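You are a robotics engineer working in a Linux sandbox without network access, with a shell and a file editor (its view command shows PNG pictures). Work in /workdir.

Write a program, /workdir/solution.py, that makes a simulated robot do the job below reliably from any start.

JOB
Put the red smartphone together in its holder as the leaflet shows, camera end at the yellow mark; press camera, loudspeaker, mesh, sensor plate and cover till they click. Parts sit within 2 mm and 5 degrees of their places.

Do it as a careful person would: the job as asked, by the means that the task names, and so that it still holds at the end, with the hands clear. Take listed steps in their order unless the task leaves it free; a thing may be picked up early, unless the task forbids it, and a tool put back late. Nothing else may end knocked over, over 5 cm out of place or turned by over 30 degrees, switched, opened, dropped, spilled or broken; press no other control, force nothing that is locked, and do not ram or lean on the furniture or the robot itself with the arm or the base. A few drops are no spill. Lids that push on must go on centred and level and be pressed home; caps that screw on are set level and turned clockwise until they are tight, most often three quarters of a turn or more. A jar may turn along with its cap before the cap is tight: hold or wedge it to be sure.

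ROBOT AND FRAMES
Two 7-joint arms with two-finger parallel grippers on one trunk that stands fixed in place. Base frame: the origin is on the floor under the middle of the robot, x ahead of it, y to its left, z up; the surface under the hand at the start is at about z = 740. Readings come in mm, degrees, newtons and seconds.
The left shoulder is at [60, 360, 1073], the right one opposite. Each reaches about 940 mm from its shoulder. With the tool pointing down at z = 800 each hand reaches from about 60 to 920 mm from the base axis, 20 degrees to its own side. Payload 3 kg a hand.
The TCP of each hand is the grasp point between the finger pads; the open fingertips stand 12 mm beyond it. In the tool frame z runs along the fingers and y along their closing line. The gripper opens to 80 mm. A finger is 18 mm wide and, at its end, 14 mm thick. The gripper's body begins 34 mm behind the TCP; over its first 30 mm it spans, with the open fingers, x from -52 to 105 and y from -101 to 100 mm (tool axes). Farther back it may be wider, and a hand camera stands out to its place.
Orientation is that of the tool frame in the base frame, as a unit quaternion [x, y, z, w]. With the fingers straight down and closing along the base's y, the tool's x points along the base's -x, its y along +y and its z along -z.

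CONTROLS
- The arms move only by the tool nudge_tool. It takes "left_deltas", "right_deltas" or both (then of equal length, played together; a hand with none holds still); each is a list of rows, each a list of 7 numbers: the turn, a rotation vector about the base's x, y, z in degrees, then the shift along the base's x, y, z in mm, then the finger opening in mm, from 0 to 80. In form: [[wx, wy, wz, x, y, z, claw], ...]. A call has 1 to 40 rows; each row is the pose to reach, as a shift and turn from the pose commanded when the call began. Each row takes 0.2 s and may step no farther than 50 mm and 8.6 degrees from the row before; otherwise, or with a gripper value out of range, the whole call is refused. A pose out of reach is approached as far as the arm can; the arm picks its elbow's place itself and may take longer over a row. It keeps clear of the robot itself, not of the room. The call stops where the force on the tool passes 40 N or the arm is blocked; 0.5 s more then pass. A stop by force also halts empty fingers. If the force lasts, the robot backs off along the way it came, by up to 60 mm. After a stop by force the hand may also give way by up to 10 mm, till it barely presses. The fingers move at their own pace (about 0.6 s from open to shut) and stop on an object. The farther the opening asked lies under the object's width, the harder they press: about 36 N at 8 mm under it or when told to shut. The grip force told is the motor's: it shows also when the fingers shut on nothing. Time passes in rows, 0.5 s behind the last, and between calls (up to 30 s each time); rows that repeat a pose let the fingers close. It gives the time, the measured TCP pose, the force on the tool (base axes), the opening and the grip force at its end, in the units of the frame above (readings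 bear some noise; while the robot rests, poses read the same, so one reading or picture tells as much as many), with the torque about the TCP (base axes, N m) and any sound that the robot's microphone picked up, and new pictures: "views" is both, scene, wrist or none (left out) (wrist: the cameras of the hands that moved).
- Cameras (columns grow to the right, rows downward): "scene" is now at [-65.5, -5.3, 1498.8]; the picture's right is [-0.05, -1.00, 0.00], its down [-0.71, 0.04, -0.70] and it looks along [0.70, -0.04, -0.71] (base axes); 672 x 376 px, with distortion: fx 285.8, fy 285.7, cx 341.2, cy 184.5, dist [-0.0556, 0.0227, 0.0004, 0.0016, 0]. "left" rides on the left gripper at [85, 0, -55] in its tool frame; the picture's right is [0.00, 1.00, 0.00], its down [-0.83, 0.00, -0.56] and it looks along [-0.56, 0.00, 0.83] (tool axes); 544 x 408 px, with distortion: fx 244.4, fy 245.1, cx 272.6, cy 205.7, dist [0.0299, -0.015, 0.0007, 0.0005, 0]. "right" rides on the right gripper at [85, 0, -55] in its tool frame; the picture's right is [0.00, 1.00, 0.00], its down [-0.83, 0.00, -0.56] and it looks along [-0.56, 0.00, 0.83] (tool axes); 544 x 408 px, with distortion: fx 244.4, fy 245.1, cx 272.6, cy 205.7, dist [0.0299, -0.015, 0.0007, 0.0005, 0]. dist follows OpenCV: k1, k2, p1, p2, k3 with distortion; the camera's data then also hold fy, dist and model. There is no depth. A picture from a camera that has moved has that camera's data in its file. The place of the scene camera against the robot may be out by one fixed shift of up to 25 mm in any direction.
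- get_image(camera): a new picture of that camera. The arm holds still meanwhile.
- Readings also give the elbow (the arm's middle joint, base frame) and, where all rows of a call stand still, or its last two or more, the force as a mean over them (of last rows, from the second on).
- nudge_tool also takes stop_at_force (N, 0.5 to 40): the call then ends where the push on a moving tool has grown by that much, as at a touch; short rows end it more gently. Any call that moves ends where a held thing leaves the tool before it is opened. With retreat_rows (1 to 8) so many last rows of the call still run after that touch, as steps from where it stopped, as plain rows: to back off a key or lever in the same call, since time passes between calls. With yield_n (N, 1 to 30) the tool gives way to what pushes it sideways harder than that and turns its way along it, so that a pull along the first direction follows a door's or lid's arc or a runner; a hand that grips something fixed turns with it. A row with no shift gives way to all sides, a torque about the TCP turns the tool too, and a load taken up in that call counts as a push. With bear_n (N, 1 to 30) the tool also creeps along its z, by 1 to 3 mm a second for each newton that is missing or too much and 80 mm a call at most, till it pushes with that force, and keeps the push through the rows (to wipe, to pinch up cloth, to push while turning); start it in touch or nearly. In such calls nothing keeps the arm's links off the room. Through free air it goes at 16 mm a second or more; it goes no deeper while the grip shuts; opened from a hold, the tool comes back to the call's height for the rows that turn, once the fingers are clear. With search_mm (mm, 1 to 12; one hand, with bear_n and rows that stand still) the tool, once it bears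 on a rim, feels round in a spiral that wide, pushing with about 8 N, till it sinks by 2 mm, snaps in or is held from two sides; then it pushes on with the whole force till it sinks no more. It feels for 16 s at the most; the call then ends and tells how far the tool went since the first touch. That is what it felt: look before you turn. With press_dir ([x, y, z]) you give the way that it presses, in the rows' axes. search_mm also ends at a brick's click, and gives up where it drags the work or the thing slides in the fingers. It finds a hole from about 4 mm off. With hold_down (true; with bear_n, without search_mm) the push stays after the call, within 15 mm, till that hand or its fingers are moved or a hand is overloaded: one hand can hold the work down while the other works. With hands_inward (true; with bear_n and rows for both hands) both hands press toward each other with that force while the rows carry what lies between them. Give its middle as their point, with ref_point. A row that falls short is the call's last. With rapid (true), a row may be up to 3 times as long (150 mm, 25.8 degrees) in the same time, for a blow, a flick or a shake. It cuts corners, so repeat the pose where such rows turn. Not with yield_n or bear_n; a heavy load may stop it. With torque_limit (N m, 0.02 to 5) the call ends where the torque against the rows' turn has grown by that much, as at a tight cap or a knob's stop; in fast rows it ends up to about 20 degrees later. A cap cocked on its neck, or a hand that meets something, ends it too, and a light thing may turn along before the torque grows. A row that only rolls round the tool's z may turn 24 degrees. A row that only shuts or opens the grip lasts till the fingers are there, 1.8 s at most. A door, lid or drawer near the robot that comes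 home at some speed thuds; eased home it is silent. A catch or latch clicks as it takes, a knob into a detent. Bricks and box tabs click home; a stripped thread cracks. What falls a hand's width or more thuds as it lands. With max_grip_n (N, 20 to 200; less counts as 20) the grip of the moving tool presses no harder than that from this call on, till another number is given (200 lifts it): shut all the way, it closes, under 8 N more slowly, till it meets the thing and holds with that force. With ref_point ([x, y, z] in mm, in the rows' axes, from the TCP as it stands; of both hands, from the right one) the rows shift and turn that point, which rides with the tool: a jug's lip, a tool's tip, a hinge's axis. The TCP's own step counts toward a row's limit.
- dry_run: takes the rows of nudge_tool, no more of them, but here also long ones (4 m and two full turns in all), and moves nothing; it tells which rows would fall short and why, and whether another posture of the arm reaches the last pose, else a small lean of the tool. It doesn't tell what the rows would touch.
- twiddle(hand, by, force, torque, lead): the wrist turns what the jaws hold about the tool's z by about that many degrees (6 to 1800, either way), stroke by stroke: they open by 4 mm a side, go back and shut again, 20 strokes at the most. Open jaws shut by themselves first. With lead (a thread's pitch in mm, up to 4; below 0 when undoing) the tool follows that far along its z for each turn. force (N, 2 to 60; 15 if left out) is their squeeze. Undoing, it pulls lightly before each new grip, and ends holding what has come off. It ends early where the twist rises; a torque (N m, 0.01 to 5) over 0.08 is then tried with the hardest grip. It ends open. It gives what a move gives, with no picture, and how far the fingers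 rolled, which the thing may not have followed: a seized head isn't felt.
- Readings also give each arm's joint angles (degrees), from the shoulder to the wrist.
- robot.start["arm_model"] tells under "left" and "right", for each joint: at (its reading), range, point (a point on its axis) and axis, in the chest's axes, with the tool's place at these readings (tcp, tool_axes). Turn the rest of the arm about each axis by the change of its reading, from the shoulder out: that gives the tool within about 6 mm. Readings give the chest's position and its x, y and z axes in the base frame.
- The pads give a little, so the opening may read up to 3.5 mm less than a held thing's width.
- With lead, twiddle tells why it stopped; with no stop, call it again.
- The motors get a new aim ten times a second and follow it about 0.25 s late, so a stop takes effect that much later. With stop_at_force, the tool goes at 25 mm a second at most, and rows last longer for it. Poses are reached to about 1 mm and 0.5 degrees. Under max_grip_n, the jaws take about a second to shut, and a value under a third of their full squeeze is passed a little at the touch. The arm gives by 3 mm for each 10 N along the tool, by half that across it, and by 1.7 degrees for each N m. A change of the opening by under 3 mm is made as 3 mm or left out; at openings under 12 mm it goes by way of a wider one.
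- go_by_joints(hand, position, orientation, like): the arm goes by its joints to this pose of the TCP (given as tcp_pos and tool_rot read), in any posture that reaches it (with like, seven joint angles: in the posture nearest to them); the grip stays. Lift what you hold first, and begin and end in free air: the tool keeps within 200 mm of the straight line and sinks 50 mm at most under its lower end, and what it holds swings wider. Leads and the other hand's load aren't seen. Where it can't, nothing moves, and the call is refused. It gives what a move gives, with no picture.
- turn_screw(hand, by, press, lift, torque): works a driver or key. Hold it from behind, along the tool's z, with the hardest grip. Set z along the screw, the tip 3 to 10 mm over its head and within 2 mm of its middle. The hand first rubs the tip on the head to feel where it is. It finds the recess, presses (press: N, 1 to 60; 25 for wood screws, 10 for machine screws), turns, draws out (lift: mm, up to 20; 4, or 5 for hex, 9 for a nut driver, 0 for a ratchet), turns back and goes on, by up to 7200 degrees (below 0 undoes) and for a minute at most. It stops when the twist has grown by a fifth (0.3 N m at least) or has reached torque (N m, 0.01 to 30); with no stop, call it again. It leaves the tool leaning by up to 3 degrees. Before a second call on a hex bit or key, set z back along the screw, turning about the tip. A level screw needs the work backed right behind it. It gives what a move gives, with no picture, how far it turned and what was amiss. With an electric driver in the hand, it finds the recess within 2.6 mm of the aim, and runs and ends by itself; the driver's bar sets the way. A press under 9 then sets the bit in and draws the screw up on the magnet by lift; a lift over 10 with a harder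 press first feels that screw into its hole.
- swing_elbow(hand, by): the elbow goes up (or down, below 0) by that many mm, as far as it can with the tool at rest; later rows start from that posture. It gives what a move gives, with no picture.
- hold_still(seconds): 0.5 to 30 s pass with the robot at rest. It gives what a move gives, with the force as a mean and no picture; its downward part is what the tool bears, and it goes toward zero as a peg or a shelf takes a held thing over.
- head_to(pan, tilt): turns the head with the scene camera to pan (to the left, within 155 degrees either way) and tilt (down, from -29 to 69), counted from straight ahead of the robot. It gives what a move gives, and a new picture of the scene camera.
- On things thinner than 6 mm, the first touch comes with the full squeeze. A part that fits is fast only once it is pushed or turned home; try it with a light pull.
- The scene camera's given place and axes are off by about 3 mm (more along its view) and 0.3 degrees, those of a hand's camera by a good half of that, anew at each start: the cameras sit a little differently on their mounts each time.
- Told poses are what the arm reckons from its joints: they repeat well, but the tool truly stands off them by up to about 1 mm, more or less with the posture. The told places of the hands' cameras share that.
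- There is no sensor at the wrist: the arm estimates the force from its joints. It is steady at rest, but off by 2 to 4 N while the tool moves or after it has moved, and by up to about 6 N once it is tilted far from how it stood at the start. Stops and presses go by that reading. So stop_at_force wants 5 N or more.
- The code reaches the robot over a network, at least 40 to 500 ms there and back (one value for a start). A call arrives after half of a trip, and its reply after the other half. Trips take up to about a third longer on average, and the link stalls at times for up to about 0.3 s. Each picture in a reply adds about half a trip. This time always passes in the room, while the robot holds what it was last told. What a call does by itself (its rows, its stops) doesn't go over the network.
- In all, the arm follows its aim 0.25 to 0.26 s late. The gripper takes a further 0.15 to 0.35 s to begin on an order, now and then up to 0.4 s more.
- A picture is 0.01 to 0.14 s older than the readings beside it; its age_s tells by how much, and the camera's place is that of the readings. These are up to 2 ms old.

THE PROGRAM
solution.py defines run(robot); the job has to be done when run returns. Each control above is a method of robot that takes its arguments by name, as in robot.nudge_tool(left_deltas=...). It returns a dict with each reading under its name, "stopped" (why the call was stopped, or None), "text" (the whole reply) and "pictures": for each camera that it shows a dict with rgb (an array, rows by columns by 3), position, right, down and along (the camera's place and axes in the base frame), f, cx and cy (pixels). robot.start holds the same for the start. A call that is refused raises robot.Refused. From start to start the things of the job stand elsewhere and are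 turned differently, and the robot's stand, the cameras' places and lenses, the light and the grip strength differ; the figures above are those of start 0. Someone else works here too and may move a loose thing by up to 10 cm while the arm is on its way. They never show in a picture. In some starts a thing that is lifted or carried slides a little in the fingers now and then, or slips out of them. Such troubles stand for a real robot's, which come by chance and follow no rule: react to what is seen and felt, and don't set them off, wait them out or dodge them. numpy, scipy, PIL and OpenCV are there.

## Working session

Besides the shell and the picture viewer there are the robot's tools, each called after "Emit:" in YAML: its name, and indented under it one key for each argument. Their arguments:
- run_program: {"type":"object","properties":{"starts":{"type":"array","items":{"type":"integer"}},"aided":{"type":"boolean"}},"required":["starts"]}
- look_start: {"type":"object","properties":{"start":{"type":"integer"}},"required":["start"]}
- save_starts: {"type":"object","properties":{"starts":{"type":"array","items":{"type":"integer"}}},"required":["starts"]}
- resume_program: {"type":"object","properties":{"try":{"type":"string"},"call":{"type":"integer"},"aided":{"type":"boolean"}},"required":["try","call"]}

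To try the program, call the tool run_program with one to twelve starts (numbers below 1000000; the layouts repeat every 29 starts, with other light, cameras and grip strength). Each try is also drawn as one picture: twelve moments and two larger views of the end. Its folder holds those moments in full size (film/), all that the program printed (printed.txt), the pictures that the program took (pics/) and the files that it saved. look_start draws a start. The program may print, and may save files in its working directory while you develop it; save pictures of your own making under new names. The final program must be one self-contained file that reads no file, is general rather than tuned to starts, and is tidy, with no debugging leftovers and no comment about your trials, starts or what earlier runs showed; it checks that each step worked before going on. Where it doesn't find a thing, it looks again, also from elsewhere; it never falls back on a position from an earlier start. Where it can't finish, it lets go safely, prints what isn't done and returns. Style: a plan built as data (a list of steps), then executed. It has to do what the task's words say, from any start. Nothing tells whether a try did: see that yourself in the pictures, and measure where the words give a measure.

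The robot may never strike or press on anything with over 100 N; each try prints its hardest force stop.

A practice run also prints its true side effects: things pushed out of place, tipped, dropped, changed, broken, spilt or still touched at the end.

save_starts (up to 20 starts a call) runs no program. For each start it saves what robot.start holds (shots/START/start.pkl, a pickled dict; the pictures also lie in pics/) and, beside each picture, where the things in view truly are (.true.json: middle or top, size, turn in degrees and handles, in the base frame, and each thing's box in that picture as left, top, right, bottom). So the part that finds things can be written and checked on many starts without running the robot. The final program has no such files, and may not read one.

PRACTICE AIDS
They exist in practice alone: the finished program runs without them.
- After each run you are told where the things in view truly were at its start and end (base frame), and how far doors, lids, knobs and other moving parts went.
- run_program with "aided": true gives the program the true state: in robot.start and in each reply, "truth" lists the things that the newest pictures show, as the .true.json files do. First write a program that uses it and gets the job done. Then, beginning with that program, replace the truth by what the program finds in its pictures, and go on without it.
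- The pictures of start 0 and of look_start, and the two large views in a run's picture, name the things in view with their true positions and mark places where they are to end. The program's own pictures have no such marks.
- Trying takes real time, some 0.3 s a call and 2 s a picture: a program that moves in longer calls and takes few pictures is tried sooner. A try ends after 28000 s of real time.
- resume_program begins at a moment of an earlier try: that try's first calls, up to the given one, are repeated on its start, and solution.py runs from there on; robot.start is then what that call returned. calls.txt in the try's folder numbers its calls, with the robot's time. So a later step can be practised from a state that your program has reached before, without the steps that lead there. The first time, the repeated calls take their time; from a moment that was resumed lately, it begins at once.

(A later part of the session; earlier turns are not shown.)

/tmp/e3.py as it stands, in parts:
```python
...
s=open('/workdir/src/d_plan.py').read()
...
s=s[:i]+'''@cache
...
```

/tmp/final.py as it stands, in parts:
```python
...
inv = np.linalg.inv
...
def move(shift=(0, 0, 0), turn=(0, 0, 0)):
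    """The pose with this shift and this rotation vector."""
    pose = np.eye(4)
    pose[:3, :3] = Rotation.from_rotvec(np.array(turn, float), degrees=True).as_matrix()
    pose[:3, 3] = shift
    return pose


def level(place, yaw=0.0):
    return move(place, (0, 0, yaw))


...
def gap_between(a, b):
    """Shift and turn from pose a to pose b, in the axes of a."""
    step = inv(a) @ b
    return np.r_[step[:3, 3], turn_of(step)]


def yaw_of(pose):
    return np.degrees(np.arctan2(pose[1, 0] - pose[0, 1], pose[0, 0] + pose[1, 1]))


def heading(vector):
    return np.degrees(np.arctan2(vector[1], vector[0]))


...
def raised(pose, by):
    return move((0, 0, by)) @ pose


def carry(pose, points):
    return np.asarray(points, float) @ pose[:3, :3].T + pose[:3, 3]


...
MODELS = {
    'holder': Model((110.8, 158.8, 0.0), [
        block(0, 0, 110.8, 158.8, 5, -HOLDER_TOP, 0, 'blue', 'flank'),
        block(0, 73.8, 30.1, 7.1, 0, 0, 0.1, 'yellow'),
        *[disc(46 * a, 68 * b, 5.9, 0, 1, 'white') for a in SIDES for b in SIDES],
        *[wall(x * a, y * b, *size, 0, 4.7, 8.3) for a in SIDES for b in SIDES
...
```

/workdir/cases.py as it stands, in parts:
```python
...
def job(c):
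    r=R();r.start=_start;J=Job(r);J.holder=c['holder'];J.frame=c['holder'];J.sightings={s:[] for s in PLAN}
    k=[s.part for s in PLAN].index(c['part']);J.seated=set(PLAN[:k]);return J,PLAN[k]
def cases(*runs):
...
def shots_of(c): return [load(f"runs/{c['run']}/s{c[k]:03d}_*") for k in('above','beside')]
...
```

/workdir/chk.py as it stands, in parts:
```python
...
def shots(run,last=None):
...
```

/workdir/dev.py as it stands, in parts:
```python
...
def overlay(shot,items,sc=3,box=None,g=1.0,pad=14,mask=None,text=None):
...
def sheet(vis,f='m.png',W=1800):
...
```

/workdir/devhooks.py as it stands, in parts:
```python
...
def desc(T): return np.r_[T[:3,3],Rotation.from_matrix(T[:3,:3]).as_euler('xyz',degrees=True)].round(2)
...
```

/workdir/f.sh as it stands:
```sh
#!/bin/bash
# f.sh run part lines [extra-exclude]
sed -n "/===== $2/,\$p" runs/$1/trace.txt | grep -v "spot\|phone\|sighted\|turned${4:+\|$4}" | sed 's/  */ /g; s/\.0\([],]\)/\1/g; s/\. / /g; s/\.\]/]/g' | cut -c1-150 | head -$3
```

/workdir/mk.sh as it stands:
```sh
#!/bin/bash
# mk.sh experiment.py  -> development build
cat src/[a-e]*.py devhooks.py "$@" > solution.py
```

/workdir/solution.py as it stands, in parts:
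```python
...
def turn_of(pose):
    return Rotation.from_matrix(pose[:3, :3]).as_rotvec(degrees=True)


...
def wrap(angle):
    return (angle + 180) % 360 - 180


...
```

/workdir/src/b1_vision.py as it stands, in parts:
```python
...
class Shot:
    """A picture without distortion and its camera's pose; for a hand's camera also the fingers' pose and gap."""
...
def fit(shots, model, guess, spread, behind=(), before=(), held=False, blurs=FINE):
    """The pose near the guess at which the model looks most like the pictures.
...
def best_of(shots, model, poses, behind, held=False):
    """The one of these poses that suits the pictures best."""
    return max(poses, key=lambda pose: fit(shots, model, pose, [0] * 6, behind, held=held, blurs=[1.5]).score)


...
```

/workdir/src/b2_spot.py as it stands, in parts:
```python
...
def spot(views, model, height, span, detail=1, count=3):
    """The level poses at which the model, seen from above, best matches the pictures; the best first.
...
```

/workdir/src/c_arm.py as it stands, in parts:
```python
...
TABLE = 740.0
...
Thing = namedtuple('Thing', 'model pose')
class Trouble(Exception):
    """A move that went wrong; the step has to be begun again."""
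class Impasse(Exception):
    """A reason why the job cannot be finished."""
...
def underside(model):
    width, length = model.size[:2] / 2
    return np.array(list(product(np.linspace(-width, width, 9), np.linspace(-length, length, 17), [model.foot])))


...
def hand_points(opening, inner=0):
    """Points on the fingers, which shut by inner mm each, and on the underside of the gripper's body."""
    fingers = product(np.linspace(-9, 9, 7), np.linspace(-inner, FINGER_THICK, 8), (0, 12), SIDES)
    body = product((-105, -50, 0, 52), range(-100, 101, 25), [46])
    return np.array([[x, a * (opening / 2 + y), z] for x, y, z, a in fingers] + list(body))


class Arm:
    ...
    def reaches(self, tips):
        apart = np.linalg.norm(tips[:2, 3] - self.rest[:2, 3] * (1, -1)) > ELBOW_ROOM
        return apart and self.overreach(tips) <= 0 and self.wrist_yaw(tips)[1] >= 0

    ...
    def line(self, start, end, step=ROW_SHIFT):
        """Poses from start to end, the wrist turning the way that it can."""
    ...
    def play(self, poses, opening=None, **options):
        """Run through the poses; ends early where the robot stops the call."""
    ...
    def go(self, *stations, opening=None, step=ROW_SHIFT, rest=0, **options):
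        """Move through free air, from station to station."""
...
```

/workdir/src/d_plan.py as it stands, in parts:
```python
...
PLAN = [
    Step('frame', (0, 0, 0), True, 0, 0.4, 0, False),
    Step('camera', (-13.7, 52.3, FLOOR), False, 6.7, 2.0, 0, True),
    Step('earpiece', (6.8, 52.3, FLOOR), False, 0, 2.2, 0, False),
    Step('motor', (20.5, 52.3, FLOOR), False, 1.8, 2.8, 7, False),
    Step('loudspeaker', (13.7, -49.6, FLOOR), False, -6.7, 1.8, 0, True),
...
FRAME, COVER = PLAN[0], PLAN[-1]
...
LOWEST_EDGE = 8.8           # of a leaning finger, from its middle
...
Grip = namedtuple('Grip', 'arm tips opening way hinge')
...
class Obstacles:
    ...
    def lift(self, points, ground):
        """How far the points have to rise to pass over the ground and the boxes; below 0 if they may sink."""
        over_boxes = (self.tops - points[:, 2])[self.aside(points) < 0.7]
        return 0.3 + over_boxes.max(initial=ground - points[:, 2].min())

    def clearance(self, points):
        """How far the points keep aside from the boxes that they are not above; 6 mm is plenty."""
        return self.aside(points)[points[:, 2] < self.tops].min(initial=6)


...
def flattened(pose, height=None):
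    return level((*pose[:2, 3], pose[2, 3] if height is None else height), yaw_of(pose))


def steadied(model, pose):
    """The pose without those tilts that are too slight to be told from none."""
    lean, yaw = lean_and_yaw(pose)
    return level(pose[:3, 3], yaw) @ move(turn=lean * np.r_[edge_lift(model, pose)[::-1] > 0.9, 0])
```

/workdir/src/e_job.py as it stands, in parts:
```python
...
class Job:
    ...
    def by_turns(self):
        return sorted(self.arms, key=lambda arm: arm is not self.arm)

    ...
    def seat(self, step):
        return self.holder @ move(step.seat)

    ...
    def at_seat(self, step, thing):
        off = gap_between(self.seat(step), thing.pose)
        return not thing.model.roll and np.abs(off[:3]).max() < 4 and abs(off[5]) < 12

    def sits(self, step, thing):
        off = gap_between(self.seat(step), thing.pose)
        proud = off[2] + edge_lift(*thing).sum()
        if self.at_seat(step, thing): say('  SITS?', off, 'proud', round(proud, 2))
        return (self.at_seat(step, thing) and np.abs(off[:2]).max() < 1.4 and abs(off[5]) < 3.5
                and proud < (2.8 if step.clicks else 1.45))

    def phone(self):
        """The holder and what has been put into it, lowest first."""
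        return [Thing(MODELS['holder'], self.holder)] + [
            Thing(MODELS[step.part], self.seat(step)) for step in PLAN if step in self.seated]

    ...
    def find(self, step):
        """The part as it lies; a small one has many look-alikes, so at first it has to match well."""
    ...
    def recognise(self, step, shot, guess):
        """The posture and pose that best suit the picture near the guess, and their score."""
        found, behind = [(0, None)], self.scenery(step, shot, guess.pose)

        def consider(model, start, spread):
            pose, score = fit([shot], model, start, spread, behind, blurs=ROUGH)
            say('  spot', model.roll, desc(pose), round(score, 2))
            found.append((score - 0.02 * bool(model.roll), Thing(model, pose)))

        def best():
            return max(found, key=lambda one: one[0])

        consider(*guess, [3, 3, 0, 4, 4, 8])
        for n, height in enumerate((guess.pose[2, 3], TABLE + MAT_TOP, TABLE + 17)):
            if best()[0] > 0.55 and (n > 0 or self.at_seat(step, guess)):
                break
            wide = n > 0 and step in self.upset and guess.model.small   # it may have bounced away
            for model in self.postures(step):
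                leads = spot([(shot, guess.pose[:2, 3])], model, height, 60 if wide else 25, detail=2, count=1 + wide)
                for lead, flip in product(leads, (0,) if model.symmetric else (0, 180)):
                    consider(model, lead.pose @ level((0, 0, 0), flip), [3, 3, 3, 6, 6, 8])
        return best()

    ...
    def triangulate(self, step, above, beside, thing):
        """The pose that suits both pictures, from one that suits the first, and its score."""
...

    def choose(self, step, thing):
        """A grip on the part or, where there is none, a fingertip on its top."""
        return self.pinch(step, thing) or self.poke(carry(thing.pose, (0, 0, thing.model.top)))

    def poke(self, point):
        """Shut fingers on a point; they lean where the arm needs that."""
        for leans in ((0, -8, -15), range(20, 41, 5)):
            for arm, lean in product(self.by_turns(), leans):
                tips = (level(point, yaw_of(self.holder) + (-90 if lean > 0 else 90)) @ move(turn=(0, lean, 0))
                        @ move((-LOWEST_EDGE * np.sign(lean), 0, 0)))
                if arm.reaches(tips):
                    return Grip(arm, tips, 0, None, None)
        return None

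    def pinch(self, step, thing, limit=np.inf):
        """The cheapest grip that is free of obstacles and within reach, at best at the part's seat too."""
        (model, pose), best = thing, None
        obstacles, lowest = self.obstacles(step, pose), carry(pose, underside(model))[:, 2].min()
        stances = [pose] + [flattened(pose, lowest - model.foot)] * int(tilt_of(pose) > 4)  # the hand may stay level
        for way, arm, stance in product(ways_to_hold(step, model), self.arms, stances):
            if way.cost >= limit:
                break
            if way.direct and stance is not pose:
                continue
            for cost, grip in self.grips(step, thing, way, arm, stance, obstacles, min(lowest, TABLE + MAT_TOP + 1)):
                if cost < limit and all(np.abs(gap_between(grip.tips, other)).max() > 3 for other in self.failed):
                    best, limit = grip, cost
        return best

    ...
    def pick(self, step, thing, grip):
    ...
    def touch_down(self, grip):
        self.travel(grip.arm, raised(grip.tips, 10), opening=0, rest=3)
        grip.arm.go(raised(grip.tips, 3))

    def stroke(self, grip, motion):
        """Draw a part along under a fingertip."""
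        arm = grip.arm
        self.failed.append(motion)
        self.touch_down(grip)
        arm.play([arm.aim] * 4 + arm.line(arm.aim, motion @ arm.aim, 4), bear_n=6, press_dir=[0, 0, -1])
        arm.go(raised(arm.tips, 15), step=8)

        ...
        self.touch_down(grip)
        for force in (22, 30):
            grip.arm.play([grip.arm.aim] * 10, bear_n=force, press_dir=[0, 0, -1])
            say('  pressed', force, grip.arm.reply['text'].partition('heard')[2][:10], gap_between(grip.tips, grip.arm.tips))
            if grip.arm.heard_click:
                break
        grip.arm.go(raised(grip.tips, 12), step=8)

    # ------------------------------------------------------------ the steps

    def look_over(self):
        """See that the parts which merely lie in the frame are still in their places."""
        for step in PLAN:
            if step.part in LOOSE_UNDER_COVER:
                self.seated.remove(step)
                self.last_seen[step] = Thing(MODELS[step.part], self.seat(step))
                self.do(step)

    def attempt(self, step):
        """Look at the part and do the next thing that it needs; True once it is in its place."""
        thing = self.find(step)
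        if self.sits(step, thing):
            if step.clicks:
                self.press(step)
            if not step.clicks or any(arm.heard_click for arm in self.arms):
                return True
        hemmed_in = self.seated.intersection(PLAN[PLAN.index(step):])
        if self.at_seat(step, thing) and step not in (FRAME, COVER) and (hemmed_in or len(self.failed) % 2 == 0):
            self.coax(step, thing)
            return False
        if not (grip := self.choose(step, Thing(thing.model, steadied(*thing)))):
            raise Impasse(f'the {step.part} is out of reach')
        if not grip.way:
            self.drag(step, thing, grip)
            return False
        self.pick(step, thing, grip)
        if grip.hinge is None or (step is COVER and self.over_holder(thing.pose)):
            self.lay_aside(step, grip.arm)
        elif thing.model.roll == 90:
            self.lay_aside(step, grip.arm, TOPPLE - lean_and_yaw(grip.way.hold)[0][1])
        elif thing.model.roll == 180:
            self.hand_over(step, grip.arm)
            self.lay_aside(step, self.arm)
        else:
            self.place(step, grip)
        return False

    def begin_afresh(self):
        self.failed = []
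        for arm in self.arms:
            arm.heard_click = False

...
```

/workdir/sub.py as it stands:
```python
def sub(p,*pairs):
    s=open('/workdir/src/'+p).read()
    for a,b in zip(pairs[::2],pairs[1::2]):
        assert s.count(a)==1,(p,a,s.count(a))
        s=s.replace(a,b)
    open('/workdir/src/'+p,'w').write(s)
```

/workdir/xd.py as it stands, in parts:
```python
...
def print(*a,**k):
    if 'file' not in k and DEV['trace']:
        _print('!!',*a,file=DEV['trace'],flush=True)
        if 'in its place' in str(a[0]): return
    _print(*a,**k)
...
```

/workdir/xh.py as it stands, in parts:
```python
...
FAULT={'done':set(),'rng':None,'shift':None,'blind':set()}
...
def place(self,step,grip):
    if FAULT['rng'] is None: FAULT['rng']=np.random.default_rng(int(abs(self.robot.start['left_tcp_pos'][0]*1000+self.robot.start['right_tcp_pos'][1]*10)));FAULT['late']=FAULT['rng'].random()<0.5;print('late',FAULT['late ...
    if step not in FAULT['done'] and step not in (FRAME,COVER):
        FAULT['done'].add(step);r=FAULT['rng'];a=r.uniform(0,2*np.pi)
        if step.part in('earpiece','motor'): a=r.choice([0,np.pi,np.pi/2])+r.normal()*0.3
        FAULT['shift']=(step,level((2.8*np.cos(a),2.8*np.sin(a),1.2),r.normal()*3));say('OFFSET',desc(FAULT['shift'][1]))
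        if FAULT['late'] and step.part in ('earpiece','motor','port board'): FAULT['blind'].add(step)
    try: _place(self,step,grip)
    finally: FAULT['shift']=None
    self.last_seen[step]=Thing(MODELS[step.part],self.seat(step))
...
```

```bash
cd /workdir && cat > h.sh <<'E'
#!/bin/bash
# h.sh run : short story of the coaxing
for d in runs/$1*; do echo "== $d"; awk '/\[s[0-9]+\]/{t=$0;sub(/.*\] \(/,"(",t)} /=====|OFFSET|coax|BLIND|pressed|!! |at grip|drag|held up/{print} /SITS/{print $0, t}' $d/trace.txt | grep -v "in its place" | sed 's/  */ /g; s/\.0\([],]\)/\1/g; s/\. / /g; s/\.\]/]/g; s/ real.*//; s/\(at grip [a-z]*\).*/\1/; s/\(coax\).*\] \[\([^ ]* *[^ ]* *[^ ]*\).*/\1 \2/; s/\(pressed.*\) \[.*/\1/' | cut -c1-150; done
E
chmod +x h.sh; ./h.sh 033_start102; ./h.sh 033_start110
```

```text
== runs/033_start102
#17 ===== frame
#21 at grip left
!! late False
#31 SITS? [-0.3 0.4 0.02 -0.29 0.03 -0.1 ] proud 0.35 ([748, 70, 754], -90, 0, [752, 757])
#31 ===== camera
#35 at grip left
#37 OFFSET [-0.55 2.75 1.2 0 0 -2.26]
#45 SITS? [-0.66 2.33 1.64 3.13 -0.22 -2.5 ] proud 2.02 ([803, 85, 760], -92, 2, [757, 764])
#45 coax -0.69 1.97 8.23
#52 SITS? [-0.03 -0.36 1.32 -0.35 0.07 4.52] proud 1.37 ([799, 84, 760], -85, 0, [756, 763])
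#54 at grip left
#64 SITS? [ 0.29 0.17 1.28 0.42 -0.14 0.76] proud 1.35 ([800, 84, 760], -89, 0, [756, 763])
#67 pressed 22 : snap
#69 ===== earpiece
#77 at grip left
#79 OFFSET [-0.31 2.78 1.2 0 0 1.87]
#90 SITS? [ 0.4 3.02 0.73 10.45 -1.81 0.97] proud 2.07 ([802, 63, 759], -89, 10, [755, 762])
#90 coax  6.24 10.91
#97 SITS? [ 0.47 -0.4 -0.27 0.02 -1.48 -0.07] proud -0.12 ([799, 63, 758], -90, 0, [755, 760])
#97 ===== motor
#101 at grip left
#103 OFFSET [-2.75 0.53 1.2 0 0 1.42]
#110 SITS? [-3.98 0.24 0.74 -0.25 13.46 -1.45] proud 2.0 ([800, 53, 759], -91, 15, [755, 763])
#110 coax -8.65 9.11 8.22
#117 SITS? [ 0.23 0.01 -0.15 -1.19 -0.08 -0.44] proud -0.01 ([801, 49, 758], -90, 0, [755, 760])
#117 ===== loudspeaker
#123 at grip left
#125 OFFSET [-0.37 -2.78 1.2 0 0 -7.65]
#132 SITS? [-0.68 -2.25 1.37 -0.44 0.22 -6.34] proud 1.48 ([696, 57, 759], -96, 2, [756, 762])
#132 coax -0.66 -2.22 6.22
#139 SITS? [ 0.05 0.38 1.09 0.97 -0.45 -4.01] proud 1.33 ([699, 56, 759], -94, 0, [756, 761])
#141 at grip left
#155 SITS? [ 0.27 0.22 1.07 0.52 0.22 -0.78] proud 1.2 ([699, 56, 759], -90, 0, [756, 761])
#158 pressed 22 : snap
#160 ===== mesh
#164 at grip left
#166 OFFSET [-2.8 -0.11 1.2 0 0 1.29]
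#178 drag [-22.51 10.87 0 ]
#187 drag [-9.04 4.27 0 ]
#205 drag [-9.97 -0.77 0 ]
!! mesh: the right arm fell short; trying again
#214 drag [-20.63 -14.13 0 ]
#221 drag [-5.65 8.25 0 ]
#240 drag [-21.14 -13.34 0 ]
!! mesh: the right arm fell short; trying again
#265 drag [-24.93 -1.9 0 ]
!! mesh: the right arm fell short; trying again
#274 drag [-14.11 20.64 0 ]
#282 drag [-37.13 -25.43 0 ]
#289 drag [-44.87 -3.44 0 ]
#297 drag [-40.58 19.46 0 ]
#306 drag [-25.43 37.13 0 ]
#325 drag [-66.01 -45.19 0 ]
!! mesh: the right arm fell short; trying again
!! Stopped: the mesh could not be seated Not done: mesh, port board, main board, sensor plate, battery, cover.
!! calls 333
== runs/033_start110
#19 ===== frame
#24 at grip left
!! late True
#33 SITS? [ 0.21 0.37 0.28 -0.07 -0.01 -0.35] proud 0.36 ([748, -30, 754], -90, 0, [752, 757])
#33 ===== camera
#39 at grip right
#41 OFFSET [ 2.51 1.25 1.2 0 0 -1.99]
#51 SITS? [ 2.77 1.06 1.81 1.53 -1.82 -0.06] proud 2.36 ([802, -19, 760], -90, 1, [756, 764])
#51 coax  2.56 9.39
#58 SITS? [-0.23 -0.14 1.43 1.06 -0.39 7.35] proud 1.65 ([800, -15, 760], -83, 0, [756, 763])
#60 at grip right
#71 SITS? [-0.21 -0.13 1.46 0.7 -0.27 0.05] proud 1.6 ([800, -16, 760], -90, 0, [756, 763])
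#74 pressed 22 : snap
#76 ===== earpiece
#81 at grip right
#83 OFFSET [-2.76 0.49 1.2 0 0 0.26]
#90 SITS? [-2.05 -0.66 0.77 0.81 10.23 6.88] proud 1.93 ([799, -35, 759], -83, 10, [755, 762])
#90 BLIND False
#90 ===== motor
#94 at grip right
#96 OFFSET [-2.76 -0.44 1.2 0 0 -1.43]
#104 SITS? [-2.04 -0.19 0.74 -1.49 12.6 -9.2 ] proud 2.14 ([800, -49, 759], -101, 11, [755, 762])
#104 BLIND False
#104 ===== loudspeaker
#108 at grip right
#110 OFFSET [-2.77 0.38 1.2 0 0 2.69]
#120 SITS? [ 0.09 0.18 1.1 1.64 -0.05 -1.63] proud 1.37 ([698, -43, 759], -92, 0, [756, 761])
#123 pressed 22 : snap
#125 ===== mesh
#129 at grip right
#131 OFFSET [ 2.7 -0.75 1.2 0 0 -1.91]
#143 SITS? [ 3.55 -0.42 0.72 4.43 -4.67 -8.45] proud 1.71 ([693, -47, 761], -98, 3, [759, 763])
#143 coax  3.29 -0.63
#150 SITS? [-0.45 -0.05 1.34 2.03 -1.98 0.69] proud 1.79 ([695, -43, 762], -89, 0, [760, 763])
#153 pressed 22 : snap
#155 ===== port board
#159 at grip right
#161 OFFSET [2.65 0.89 1.2 0 0 0.98]
#169 SITS? [ 2.63 0.28 1.24 -0.45 -5.36 1.47] proud 2.47 ([699, -19, 758], -89, 5, [755, 761])
#169 BLIND False
#169 ===== main board
#173 at grip right
#175 OFFSET [ 0.47 -2.76 1.2 0 0 3.5 ]
#183 SITS? [ 0.58 -1.55 0.88 -4.53 -0.19 3.22] proud 1.77 ([778, -31, 758], -86, 5, [755, 761])
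#183 coax  0.57 -1.27
#190 SITS? [ 0.31 0.37 -0.05 0.17 -0.3 -0.56] proud 0.11 ([781, -30, 757], -90, 0, [755, 759])
#190 ===== sensor plate
#195 at grip right
#197 OFFSET [ 0.6 -2.73 1.2 0 0 5.81]
#207 SITS? [ 0.47 -3.5 -0.2 0.56 -0.11 3.35] proud -0.04 ([777, -30, 759], -86, 0, [757, 762])
#207 coax  0.47 -3.52
#214 SITS? [-0.13 0.26 0.04 0.91 -0.11 1.64] proud 0.27 ([781, -30, 760], -88, 0, [757, 762])
#217 pressed 22
#219 ===== battery
#225 at grip right
#227 OFFSET [-2.8 0.11 1.2 0 0 0.43]
#235 SITS? [-3.03 -0.01 1.13 0.26 2.11 0.32] proud 2.21 ([738, -27, 759], -90, 2, [755, 763])
#235 coax -2.82 -0.04 6.72
#242 SITS? [ 0.25 -0.51 0.24 0.22 0.16 0.02] proud 0.42 ([738, -31, 758], -90, 0, [755, 761])
#242 ===== earpiece
#244 SITS? [-1.73 -0.47 0.5 -0.82 10.53 6.49] proud 1.57 ([800, -36, 759], -83, 10, [755, 762])
#244 coax -0.83 8.37 6.64
#251 SITS? [-0.13 0.27 -0.25 1.59 0.82 -1.64] proud 0.01 ([801, -37, 758], -91, 0, [755, 760])
#251 ===== motor
#253 SITS? [-0.16 0.16 -0.41 0.65 1.58 0.18] proud -0.2 ([801, -51, 758], -91, 0, [755, 760])
#253 ===== port board
#255 SITS? [ 1.72 0.49 0.96 0.55 -3.56 1.47] proud 1.8 ([699, -19, 758], -89, 4, [755, 761])
#255 coax  1.46 0.45
#262 SITS? [-0.69 0.33 -0.08 0.14 0.52 0.33] proud 0.06 ([699, -16, 757], -90, 0, [755, 760])
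#262 ===== battery
#264 SITS? [ 0.28 -0.42 0.15 0.21 0.22 0.19] proud 0.35 ([738, -30, 758], -90, 0, [755, 761])
#264 ===== cover
#268 at grip right
#284 SITS? [ 0.4 0.18 0.89 0.06 0.17 -0.09] proud 1.05 ([748, -30, 760], -90, 0, [755, 765])
#287 pressed 22
#288 pressed 30 : snap
!! calls 292
```

```bash
cd /workdir && ./f.sh 033_start102 mesh 95 "lead\|change" | tail -88; grep -n "force on the tool passed\|hardest" runs/033_start102/log.txt | head -2 | cut -c1-400
```

```text
#165 [s062] ([647, -38, 752], -93, 0, [751, 754])
#165 true-held [-0.29 0.26 0.96] tilt 0 exp 0.0
#165 held [-0.01 -0.22 1.23 0 1.31 -0 ] 0.27
#166 OFFSET [-2.8 -0.11 1.2 0 0 1.29]
#167 [s063] ([694, 59, 770], -89, 1, [769, 772])
#167 true-held [-0.35 0.16 -0.63] tilt 1 exp 0.0
#167 held [ 0.06 0.07 -0.06 0 -0.07 -0 ] 0.15
#174 placed None [-0.1 -0.03 2.07 -0.01 -0.06 0.21]
#177 [s064] ([695, 60, 761], -90, 3, [759, 763])
#177 above left 0 [694.57 55.31 759.88 5.65 2.76 -89.87] 0.45
#178 [s065] ([695, 60, 761], -90, 3, [759, 763])
#178 both 0 [694.26 53.52 754.49 2.99 0 -89.27] 0.47 lift [0 0.15]
#178 drag [-22.51 10.87 0 ]
#185 [s066] ([682, 66, 754], -92, 24, [752, 757])
#185 above left 0 [681.42 65.8 753.32 -7.95 -1.54 88.57] 0.91
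#186 [s067] ([682, 66, 754], -92, 24, [752, 757])
#186 above left 0 [680.78 65.34 754.51 3.93 -9.71 -93.95] 0.87
#187 [s068] ([682, 66, 754], -92, 24, [752, 757])
#187 both 0 [682.25 65.73 752.89 22.47 0.55 -91.63] 0.89 lift [0.1 1.11]
#187 drag [-9.04 4.27 0 ]
#192 [s069] ([682, 66, 754], -90, 0, [752, 755])
#192 above left 0 [671 82.49 759.45 -1.16 -10.41 90.59] 0.01
#193 [s070] ([682, 66, 754], -90, 0, [752, 755])
#194 [s071] ([682, 66, 754], -90, 0, [752, 755])
#195 [s072] ([682, 66, 754], -90, 0, [752, 755])
#196 [s073] ([682, 66, 754], -90, 0, [752, 755])
#198 [s074] ([682, 66, 754], -90, 0, [752, 755])
#199 [s075] ([682, 66, 754], -90, 0, [752, 755])
#200 [s076] ([682, 66, 754], -90, 0, [752, 755])
#201 [s077] ([682, 66, 754], -90, 0, [752, 755])
#202 [s078] ([682, 66, 754], -90, 0, [752, 755])
#202 above right 0 [ 692.83 36.36 741.25 -13.53 6.98 -178.76] 0.4
#203 [s079] ([682, 66, 754], -90, 0, [752, 755])
#203 above right 0 [681.04 64.33 757.43 1.88 7.87 88.28] 0.83
#204 [s080] ([682, 66, 754], -90, 0, [752, 755])
#204 above right 0 [680.72 65.43 756.95 2.03 -13.85 -94.07] 0.76
#205 [s081] ([682, 66, 754], -90, 0, [752, 755])
#205 both 0 [682.12 66.02 752.49 1.62 -1.67 -90.78] 0.86 lift [0.29 0.08]
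#205 drag [-9.97 -0.77 0 ]
!! mesh: the right arm fell short; trying again
#213 [s082] ([682, 66, 754], -90, 0, [752, 755])
#213 above right 0 [682.39 65.62 752.45 5.86 -4.75 -91.06] 0.88
#214 [s083] ([682, 66, 754], -90, 0, [752, 755])
#214 both 0 [681.93 65.9 753.37 5.81 -0.29 -89.85] 0.77 lift [0.05 0.29]
#214 drag [-20.63 -14.13 0 ]
#219 [s084] ([682, 66, 754], -90, 0, [752, 755])
#219 above right 0 [678.7 64.2 759.27 1.33 13.57 82.59] 0.73
#220 [s085] ([682, 66, 754], -90, 0, [752, 755])
#220 above right 0 [680.63 65.24 755.42 2.58 9.6 86.67] 0.8
#221 [s086] ([682, 66, 754], -90, 0, [752, 755])
#221 both 0 [682.13 65.81 752.71 -5.36 0.05 90.04] 0.78 lift [0.01 0.27]
#221 drag [-5.65 8.25 0 ]
#228 [s087] ([682, 66, 754], -90, 0, [752, 755])
#228 above left 90 [684.35 94.47 750.43 4.97 5.8 1.52] 0.2
#229 [s088] ([682, 66, 754], -90, 0, [752, 755])
#230 [s089] ([682, 66, 754], -90, 0, [752, 755])
#231 [s090] ([682, 66, 754], -90, 0, [752, 755])
#232 [s091] ([682, 66, 754], -90, 0, [752, 755])
#234 [s092] ([682, 66, 754], -90, 0, [752, 755])
#235 [s093] ([682, 66, 754], -90, 0, [752, 755])
#236 [s094] ([682, 66, 754], -90, 0, [752, 755])
#237 [s095] ([682, 66, 754], -90, 0, [752, 755])
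#238 [s096] ([682, 66, 754], -90, 0, [752, 755])
#238 above right 0 [ 693.12 35.69 741.69 -29.11 9.48 -178.06] 0.58
#239 [s097] ([682, 66, 754], -90, 0, [752, 755])
#239 above right 180 [688.35 86.06 743.21 4.51 0.98 2.79] 0.1
#240 [s098] ([682, 66, 754], -90, 0, [752, 755])
#240 both 180 [690.56 37.92 752.01 14.11 -41.25 78.01] 0.48 lift [1.91 1.83]
#240 drag [-21.14 -13.34 0 ]
!! mesh: the right arm fell short; trying again
#249 [s099] ([682, 66, 754], -90, 0, [752, 755])
#249 above right 180 [688.54 59.02 747.11 0.51 0.81 1.99] 0.09
#250 [s100] ([682, 66, 754], -90, 0, [752, 755])
#251 [s101] ([682, 66, 754], -90, 0, [752, 755])
#252 [s102] ([682, 66, 754], -90, 0, [752, 755])
#253 [s103] ([682, 66, 754], -90, 0, [752, 755])
#255 [s104] ([682, 66, 754], -90, 0, [752, 755])
#256 [s105] ([682, 66, 754], -90, 0, [752, 755])
#257 [s106] ([682, 66, 754], -90, 0, [752, 755])
#258 [s107] ([682, 66, 754], -90, 0, [752, 755])
#260 [s108] ([682, 66, 754], -90, 0, [752, 755])
#260 above right 180 [691.5 35.9 746.59 4.89 1.27 89.11] 0.35
#261 [s109] ([682, 66, 754], -90, 0, [752, 755])
#261 above right 90 [735.23 42.12 739.99 -2.87 1.69 -88.58] 0.2
#262 [s110] ([682, 66, 754], -90, 0, [752, 755])
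#262 both 180 [687.99 38.19 756.97 12.1 11.35 89.09] 0.0 lift [0.57 2.06]
#263 [s111] ([682, 66, 754], -90, 0, [752, 755])
#263 above right 0 [681.04 66.5 755.08 -0.09 -6.59 93.07] 0.84
309:#309 nudge_tool right t=824.4 real=703/1.9 (19, array([ -0.  ,  -0.  ,   0.  , -33.05,  48.27,   0.  ,   0.  ])) {'bear_n': 6, 'press_dir': [0, 0, -1]} at [676.4, 72.6, 768.9] F [-0.2, -5.2, 3.9] w 0.0 0.1 right joints allow a turn about the tool's z of: [90.0, -270.0] | stops so far: 1, the hardest at 43 N | stopped in row 14 (right hand): the force on the tool passed its limit at 43 N (the r
310:#310 nudge_tool right t=825.6 real=704/0.4 (3, array([-0., -0.,  0.,  0.,  0., 15.,  0.])) {} at [676.7, 74.3, 783.8] F [-0.8, -1.7, 0.2] w 0.0 0.2 right joints allow a turn about the tool's z of: [90.0, -270.0] | stops so far: 1, the hardest at 43 N
```

```bash
cd /workdir && sed -n '/^#174 /,/^#178   drag/p' runs/033_start102/trace.txt | cut -c1-120; cat src/b2_spot.py | sed -n 1,60p; cat > t38.py <<'E'
from cases import *
c=[c for c in cases('033_start102') if c['above']==64][0]
J,step=job(c);m=MODELS[c['part']];shots=shots_of(c)
T=level((695,60,759.7),-90)
vis=[]
f=fit(shots,m,T,[2,2,2,8,8,5],J.phone());print(desc(f.pose),f.score)
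for s in shots:
    vis.append(overlay(s,[(m,c['pose'])],sc=5,pad=35,text='found'))
    vis.append(overlay(s,[(m,f.pose)],sc=5,pad=35,text='true'))
    print(fit([s],m,f.pose,[2,2,0,8,8,5],J.phone()).score)
for l in spot([(shots[0],J.seat(step)[:2,3])],m,759.5,25,detail=2,count=4): print(desc(l.pose),l.score)
sheet(vis)
E
python t38.py
```

```text
#174   placed None [-0.1  -0.03  2.07 -0.01 -0.06  0.21]
#176 lead [694.27  56.1  759.81   0.     0.   -90.04] 0
#177    [s064] ([695.0, 60.0, 761.0], -90.0, 3, [759.0, 763.0])
#177   phone 0 [748.05  69.97 752.47   0.     0.   -89.91]
#177   spot 0 [694.57  55.31 759.88   5.65   2.76 -89.87] 0.45
#177   spot 0 [702.4   57.75 759.1   -2.29 -28.28  90.35] -4.95
#177   spot 0 [703.88  52.39 742.71  -3.88 -16.8   96.26] -4.5
#177   spot 0 [703.26  55.88 753.3   -4.92 -24.56  94.86] -4.82
#177   above left 0 [694.57  55.31 759.88   5.65   2.76 -89.87] 0.45
#178    [s065] ([695.0, 60.0, 761.0], -90.0, 3, [759.0, 763.0])
#178   phone 0 [748.02  69.91 752.4    0.     0.   -89.97]
#178   both 0 [694.26  53.52 754.49   2.99   0.   -89.27] 0.47 lift [0.   0.15]
#178   drag [-22.51  10.87   0.  ]

Lead = namedtuple('Lead', 'pose score shot')


def spot(views, model, height, span, detail=1, count=3):
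    """The level poses at which the model, seen from above, best matches the pictures; the best first.

    Each view is a shot and the place round which to search it, as far as span.
    """
    scale = detail * min(1.0, 15 / np.sqrt(model.size[0] * model.size[1]) + 0.1)
    margin = max(4.0, 3 / scale)
    half = int((np.hypot(*model.size[:2]) / 2 + margin) * scale) + 2
    size = fft.next_fast_len(2 * int(span * scale + half), real=True)
    images, seen, to_base = map(np.array, zip(*(
        shot.from_above((*centre[:2], height + model.size[2]), size, scale) for shot, centre in views)))
    images = np.moveaxis(images, 3, 0) * seen
    colours, power, seen = (fft.rfft2(field.astype(np.float32)) for field in (images, (images ** 2).sum(axis=0), seen))

    def mask(kernel):
        return fft.rfft2(kernel.astype(np.float32), (size, size)).conj()[..., None, :, :]

    def sums(spectrum):
        return fft.irfft2(spectrum, (size, size))[..., :size - 2 * half, :size - 2 * half]

    best, best_yaw = np.zeros((2, len(views), size - 2 * half, size - 2 * half), np.float32)
    for yaw in range(0, 180 if model.symmetric else 360, 10 // detail):
        view = np.array([[scale, 0, 0, half], [0, -scale, 0, half], [0, 0, 0, 1]]) @ level((0, 0, 0), yaw)
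        shares, rest = draw(project_faces(view, model), (0, 0, 2 * half + 1, 2 * half + 1), 0.8)
        window = grown((rest < 0.5).astype(np.uint8), int(margin * scale))
        drawn = sum(np.multiply.outer(COLOURS[name], share) for name, share in shares.items())
        # Within the window the picture is taken as gain * drawn + rest * ground, with any colour for the ground.
        whole = mask(window)
        area, total = np.maximum(sums(seen * whole), 1), sums(power * whole)
        ground, ground_area = sums(colours * mask(window * rest)), np.maximum(sums(seen * mask(window * rest ** 2)), 1)
        shared = sums(seen * mask(window * rest * drawn))
        match = sums((colours * mask(window * drawn)).sum(axis=0)) - (shared * ground).sum(axis=0) / ground_area
        strength = sums(seen * mask(window * (drawn ** 2).sum(axis=0))) - (shared ** 2).sum(axis=0) / ground_area
        gain = np.clip(match / np.maximum(strength, 1), 0.7, 2.2)
        misfit = total - (ground ** 2).sum(axis=0) / ground_area - 2 * gain * match + gain ** 2 * strength
        contrast = total - (sums(colours * whole) ** 2).sum(axis=0) / area
        in_view = np.clip(2.5 * area / int(window.sum()) - 1.5, 0, 1)
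        score = in_view * (contrast - misfit) / (np.abs(contrast) + GRAIN * area)
        best_yaw[score > best] = yaw
        best = np.maximum(best, score)
    found = []
    for ((shot, _), scores, yaws, plane), _ in product(zip(views, best, best_yaw, to_base), range(count)):
        row, column = map(int, np.unravel_index(scores.argmax(), scores.shape))
        place = (plane @ (column + half, row + half, 1))[:2]
        found.append(Lead(level((*place, height), yaws[row, column]), float(scores[row, column]), shot))
        cv2.circle(scores, (column, row), half, 0, -1)
    return sorted(found, key=lambda lead: -lead.score)


def difference(one, other):
    """A change of colour counts fully; one of brightness, which may be a shadow's, counts little."""
    lights = [rgb.mean(axis=2) + 20 for rgb in (one, other)]
    hue = np.linalg.norm(one / lights[0][..., None] - other / lights[1][..., None], axis=2)
    return np.minimum(hue + 0.3 * np.abs(np.log(lights[0] / lights[1])), 0.5)


[694.39  60.05 759.92   3.     4.12 -89.48] 0.7996175599469335
0.8405329459230151
0.6286482868226817
[702.28  56.68 759.5    0.     0.    90.  ] 0.3979187607765198
[675.78  61.68 759.5    0.     0.    90.  ] 0.17591093480587006
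[675.78  77.18 759.5    0.     0.    90.  ] 0.11380300670862198
[705.78  74.68 759.5    0.     0.    90.  ] 0.11039943248033524
```

View /workdir/m.png

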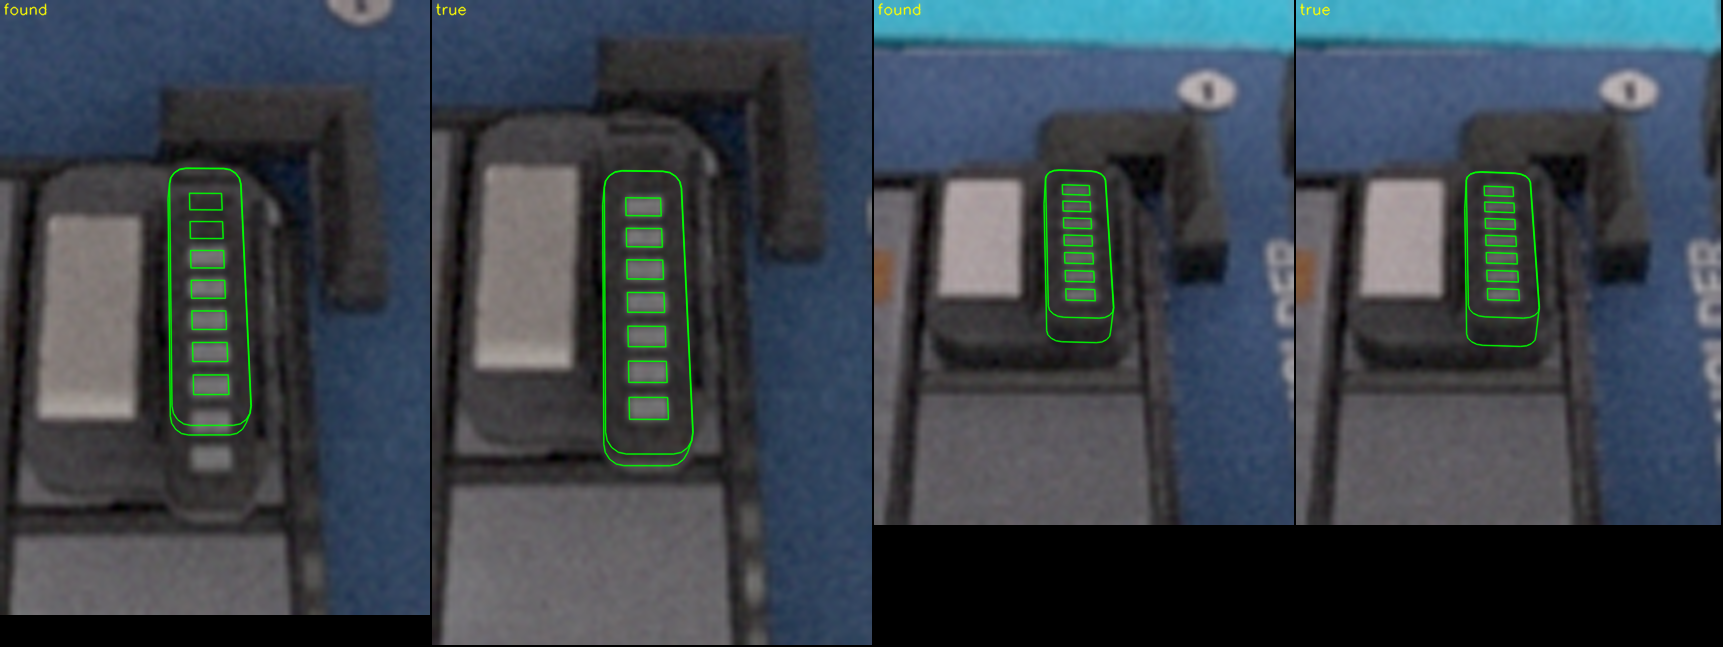

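```bash
cd /workdir && python - <<'E'
import re
s=open('src/e_job.py').read()
def cut(a,b,new):
    global s
    i=s.index(a);j=s.index(b,i);s=s[:i]+new+s[j:]
cut('    def choose(self','    def pinch(self','''    def choose(self, step, thing):
        """A grip on the part or, where there is none, a fingertip on its top."""
        return self.pinch(step, thing) or next(self.pokes(thing), None)

    def pokes(self, thing):
        """The ways in which shut fingers reach the top of a part, the most upright first."""
        point = carry(thing.pose, (0, 0, thing.model.top))
        for turn, aside, leans in product((0, 90, -90, 180), (0, -6, 6, -11, 11), ((0, -8, -15), range(20, 41, 5))):
            for arm, lean in product(self.by_turns(), leans):
                tips = (level(point, yaw_of(self.holder) + turn + (-90 if lean > 0 else 90)) @ move(turn=(0, lean, 0))
                        @ move((-LOWEST_EDGE * np.sign(lean), aside, 0)))
                if arm.reaches(tips):
                    yield Grip(arm, tips, 0, None, None)

''')
cut('    def stroke(self','    # ------------------------------------------------------------ the steps','''    def stroke(self, step, thing, shift):
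        """Draw a part along under a fingertip; False if higher things leave the fingers no way for that."""
        obstacles = self.obstacles(step, thing.pose)
        for grip in self.pokes(thing):
            points = carry(grip.tips, hand_points(0))
            if all(obstacles.lift(points + share * shift, TABLE) < 0.5 for share in np.linspace(0, 1, 5)):
                break
        else:
            return False
        say('  stroke', grip.arm.side, shift, desc(inv(thing.pose) @ grip.tips))
        arm = grip.arm
        self.failed.append(move(shift))
        self.touch_down(grip)
        arm.play([arm.aim] * 4 + arm.line(arm.aim, move(shift) @ arm.aim, 4), bear_n=6, press_dir=[0, 0, -1])
        arm.go(raised(arm.tips, 15), step=8)
        return True

    def coax(self, step, thing):
        """Stroke a part that rides on the rim of its pocket to the pocket's middle and a little beyond."""
        self.last_seen[step] = Thing(thing.model, self.seat(step))
        return self.stroke(step, thing, (self.seat(step) - thing.pose)[:3, 3] * (1.5, 1.5, 0))

    def drag(self, step, thing):
        """Stroke a part toward a place where it can be gripped."""
        model, pose = thing
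        obstacles, points = self.obstacles(step, pose), carry(pose, underside(model)) + (0, 0, 1)
        flat, room = flattened(pose, points[:, 2].min() - 1 - model.foot), min(0.5, obstacles.clearance(points))
        for length, turn in product((10, 25, 45, 80), (0, -30, 30, -60, 60, -90, 90, -135, 135, 180)):
            shift = carry(level((0, 0, 0), heading(-pose[:3, 3]) + turn), (length, 0, 0))
            swept = np.vstack([points + share * shift for share in (0.25, 0.5, 0.75, 1)])
            goal = Thing(model, move(shift) @ flat)
            tried = any(np.linalg.norm(1.3 * shift - other[:3, 3]) < 1 for other in self.failed)
            if not tried and obstacles.clearance(swept) >= room and self.pinch(step, goal):
                if self.stroke(step, thing, 1.3 * shift):
                    self.last_seen[step] = goal
                    return
        del self.last_seen[step]
        raise Trouble('the fingers cannot get at it')

    def press(self, step):
        """Press on the part with shut fingers till it clicks."""
        if not (grip := next(self.pokes(Thing(MODELS[step.part], self.seat(step))), None)):
            raise Impasse(f'the {step.part} is too far away to be pressed')
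        self.touch_down(grip)
        for force in (22, 30):
            grip.arm.play([grip.arm.aim] * 10, bear_n=force, press_dir=[0, 0, -1])
            say('  pressed', force, grip.arm.reply['text'].partition('heard')[2][:10], gap_between(grip.tips, grip.arm.tips))
            if grip.arm.heard_click:
                break
        grip.arm.go(raised(grip.tips, 12), step=8)

''')
cut('    def attempt(self','        self.pick(step, thing, grip)','''    def attempt(self, step):
        """Look at the part and do the next thing that it needs; True once it is in its place."""
        thing = self.find(step)
        if self.sits(step, thing) or (step.clicks and self.clicked() and self.at_seat(step, thing)):
            if step.clicks:
                self.press(step)
            if not step.clicks or self.clicked():
                return True
        if self.at_seat(step, thing) and step not in (FRAME, COVER):    # stroking and a new grip take turns
            hemmed_in = self.seated.intersection(PLAN[PLAN.index(step):])
            if (hemmed_in or len(self.failed) % 2 == step.clicks) and self.coax(step, thing):
                return False
        if not (grip := self.pinch(step, Thing(thing.model, steadied(*thing)))):
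            self.drag(step, thing)
            return False
''')
s=s.replace('''    def begin_afresh(self):
''','''    def clicked(self):
        return any(arm.heard_click for arm in self.arms)

    def begin_afresh(self):
''')
a='''        consider(*guess, [3, 3, 0, 4, 4, 8])
'''
assert a in s
s=s.replace(a,a+'''        if 0 < best()[0] < 0.7:     # a row of slots also matches a slot or two off
            model, pose = best()[1]
            nearby = [pose @ move((x, 0, 0)) for x in (-4.8, -2.4, 2.4, 4.8)]
            consider(model, best_of([shot], model, nearby, behind), [3, 3, 0, 4, 4, 8])
''')
open('src/e_job.py','w').write(s)
E
cat > t39.py <<'E'
from cases import *
import time
Shot.moved=lambda s,by:(lambda c:(c.__dict__.update(camera=by@s.camera,tips=by@s.tips),c)[1])(__import__('copy').copy(s))
def say(*w): print(*w)
import dev; dev.say=say
c=[c for c in cases('033_start102') if c['above']==64][0]
J,step=job(c);m=MODELS[c['part']];shots=shots_of(c)
t=time.time();sc,th=J.recognise(step,shots[0],Thing(m,J.seat(step)));print(sc,desc(th.pose),time.time()-t)
sc,th=J.triangulate(step,*shots,th);print(sc,desc(th.pose))
class Stop(Exception): pass
def td(g): raise Stop
J.touch_down=td
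for place in [(682,66,752.5),(682,60,752.5),(682,75,752.5),(700,80,755.5),(720,70,755.5),(748,37,752.5),(760,103,752.5),(814,70,752.5),(792,103,752.5)]:
  for yaw in (-90,0):
    th=Thing(m,level(place,yaw));J.last_seen[step]=th;J.failed=[];t=time.time()
    g=J.pinch(step,th);print(place,yaw,'pinch',bool(g),end=' ')
    if g: print();continue
    try: J.drag(step,th)
    except Stop: pass
    except Trouble as e: print(e)
    print('    ',round(time.time()-t,1),'s')
E
python t39.py
```

```text
  spot 0 [694.55  57.53 759.28   5.4    3.77 -89.04] 0.59
  spot 0 [694.52  59.87 759.42   5.7    3.2  -89.36] 0.84
0.8372875086627756 [694.52  59.87 759.42   5.7    3.2  -89.36] 0.24048542976379395
  phone 0 [748.02  69.91 752.4    0.     0.   -89.97]
0.7887115354108988 [694.54  60.09 759.97   6.27   4.22 -89.38]
(682, 66, 752.5) -90 pinch False   stroke left [-12.94  -1.25   0.  ] [ -8.26 -11.     6.01   0.    20.     0.03]
     2.3 s
(682, 66, 752.5) 0 pinch True 
(682, 60, 752.5) -90 pinch False   stroke left [-12.95  -1.14   0.  ] [-11.     7.62   7.4    0.    30.   -89.97]
     1.7 s
(682, 60, 752.5) 0 pinch True 
(682, 75, 752.5) -90 pinch False   stroke left [-12.92  -1.42   0.  ] [  6.     7.21   8.05   0.    35.   -89.97]
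     2.1 s
(682, 75, 752.5) 0 pinch True 
(700, 80, 755.5) -90 pinch False   stroke right [-58.12  -6.64   0.  ] [  -8.5    -0.      5.28    0.    -15.   -179.97]
     7.8 s
(700, 80, 755.5) 0 pinch True 
(720, 70, 755.5) -90 pinch True 
(720, 70, 755.5) 0 pinch True 
(748, 37, 752.5) -90 pinch True 
(748, 37, 752.5) 0 pinch True 
(760, 103, 752.5) -90 pinch True 
(760, 103, 752.5) 0 pinch True 
(814, 70, 752.5) -90 pinch False   stroke left [8.37 9.95 0.  ] [   7.2    11.      8.05    0.     35.   -179.97]
     1.5 s
(814, 70, 752.5) 0 pinch True 
(792, 103, 752.5) -90 pinch True 
(792, 103, 752.5) 0 pinch False   stroke left [-12.     4.99   0.  ] [   7.2    11.      8.05    0.     35.   -179.97]
     3.0 s
```

```bash
cd /workdir && cat > e2.py <<'E'
from sub import sub
sub('e_job.py',
'(0, -6, 6, -11, 11)','(0, -4, 4, -8, 8)',
'''    def sits(self, step, thing):
''','''    def sits(self, step, thing):
        """Whether the part is down in its place; two fruitless moves leave less of a margin to the task's limits."""
        shift, turn = (1.4, 3.5) if len(self.failed) < 2 else (1.8, 4.7)
''',
'np.abs(off[:2]).max() < 1.4 and abs(off[5]) < 3.5','np.abs(off[:2]).max() < shift and abs(off[5]) < turn',
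'def stroke(self, step, thing, shift):','def stroke(self, step, thing, shift, turn=0):',
'''        arm.play([arm.aim] * 4 + arm.line(arm.aim, move(shift) @ arm.aim, 4), bear_n=6, press_dir=[0, 0, -1])
''','''        goal = level(arm.aim[:3, 3] + shift, turn) @ move(turn=turn_of(arm.aim))
        arm.play([arm.aim] * 4 + arm.line(arm.aim, goal, 4), bear_n=6, press_dir=[0, 0, -1])
''',
'''        self.last_seen[step] = Thing(thing.model, self.seat(step))
        return self.stroke(step, thing, (self.seat(step) - thing.pose)[:3, 3] * (1.5, 1.5, 0))
''','''        seat = self.seat(step)
        self.last_seen[step] = Thing(thing.model, seat)
        shift, turn = (seat - thing.pose)[:3, 3] * (1.5, 1.5, 0), wrap(yaw_of(seat) - yaw_of(thing.pose))
        return self.stroke(step, thing, shift, turn)
''')
s=open('xh.py').read()
s=s.replace("FAULT['rng'].random()<0.5","FAULT['rng'].random()<0.75").replace(";say('OFFSET'","\n        if step.part=='motor' and r.random()<0.4: FAULT['shift']=(step,level((0,0,0),r.choice([-8,8])))\n        say('OFFSET'")
open('xh.py','w').write(s)
E
python e2.py; sed -i 's/OFFSET|coax/OFFSET|stroke/' h.sh; ./mk.sh xd.py xh.py; python -c "import ast;ast.parse(open('solution.py').read())"
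```

```text
(no output)
```

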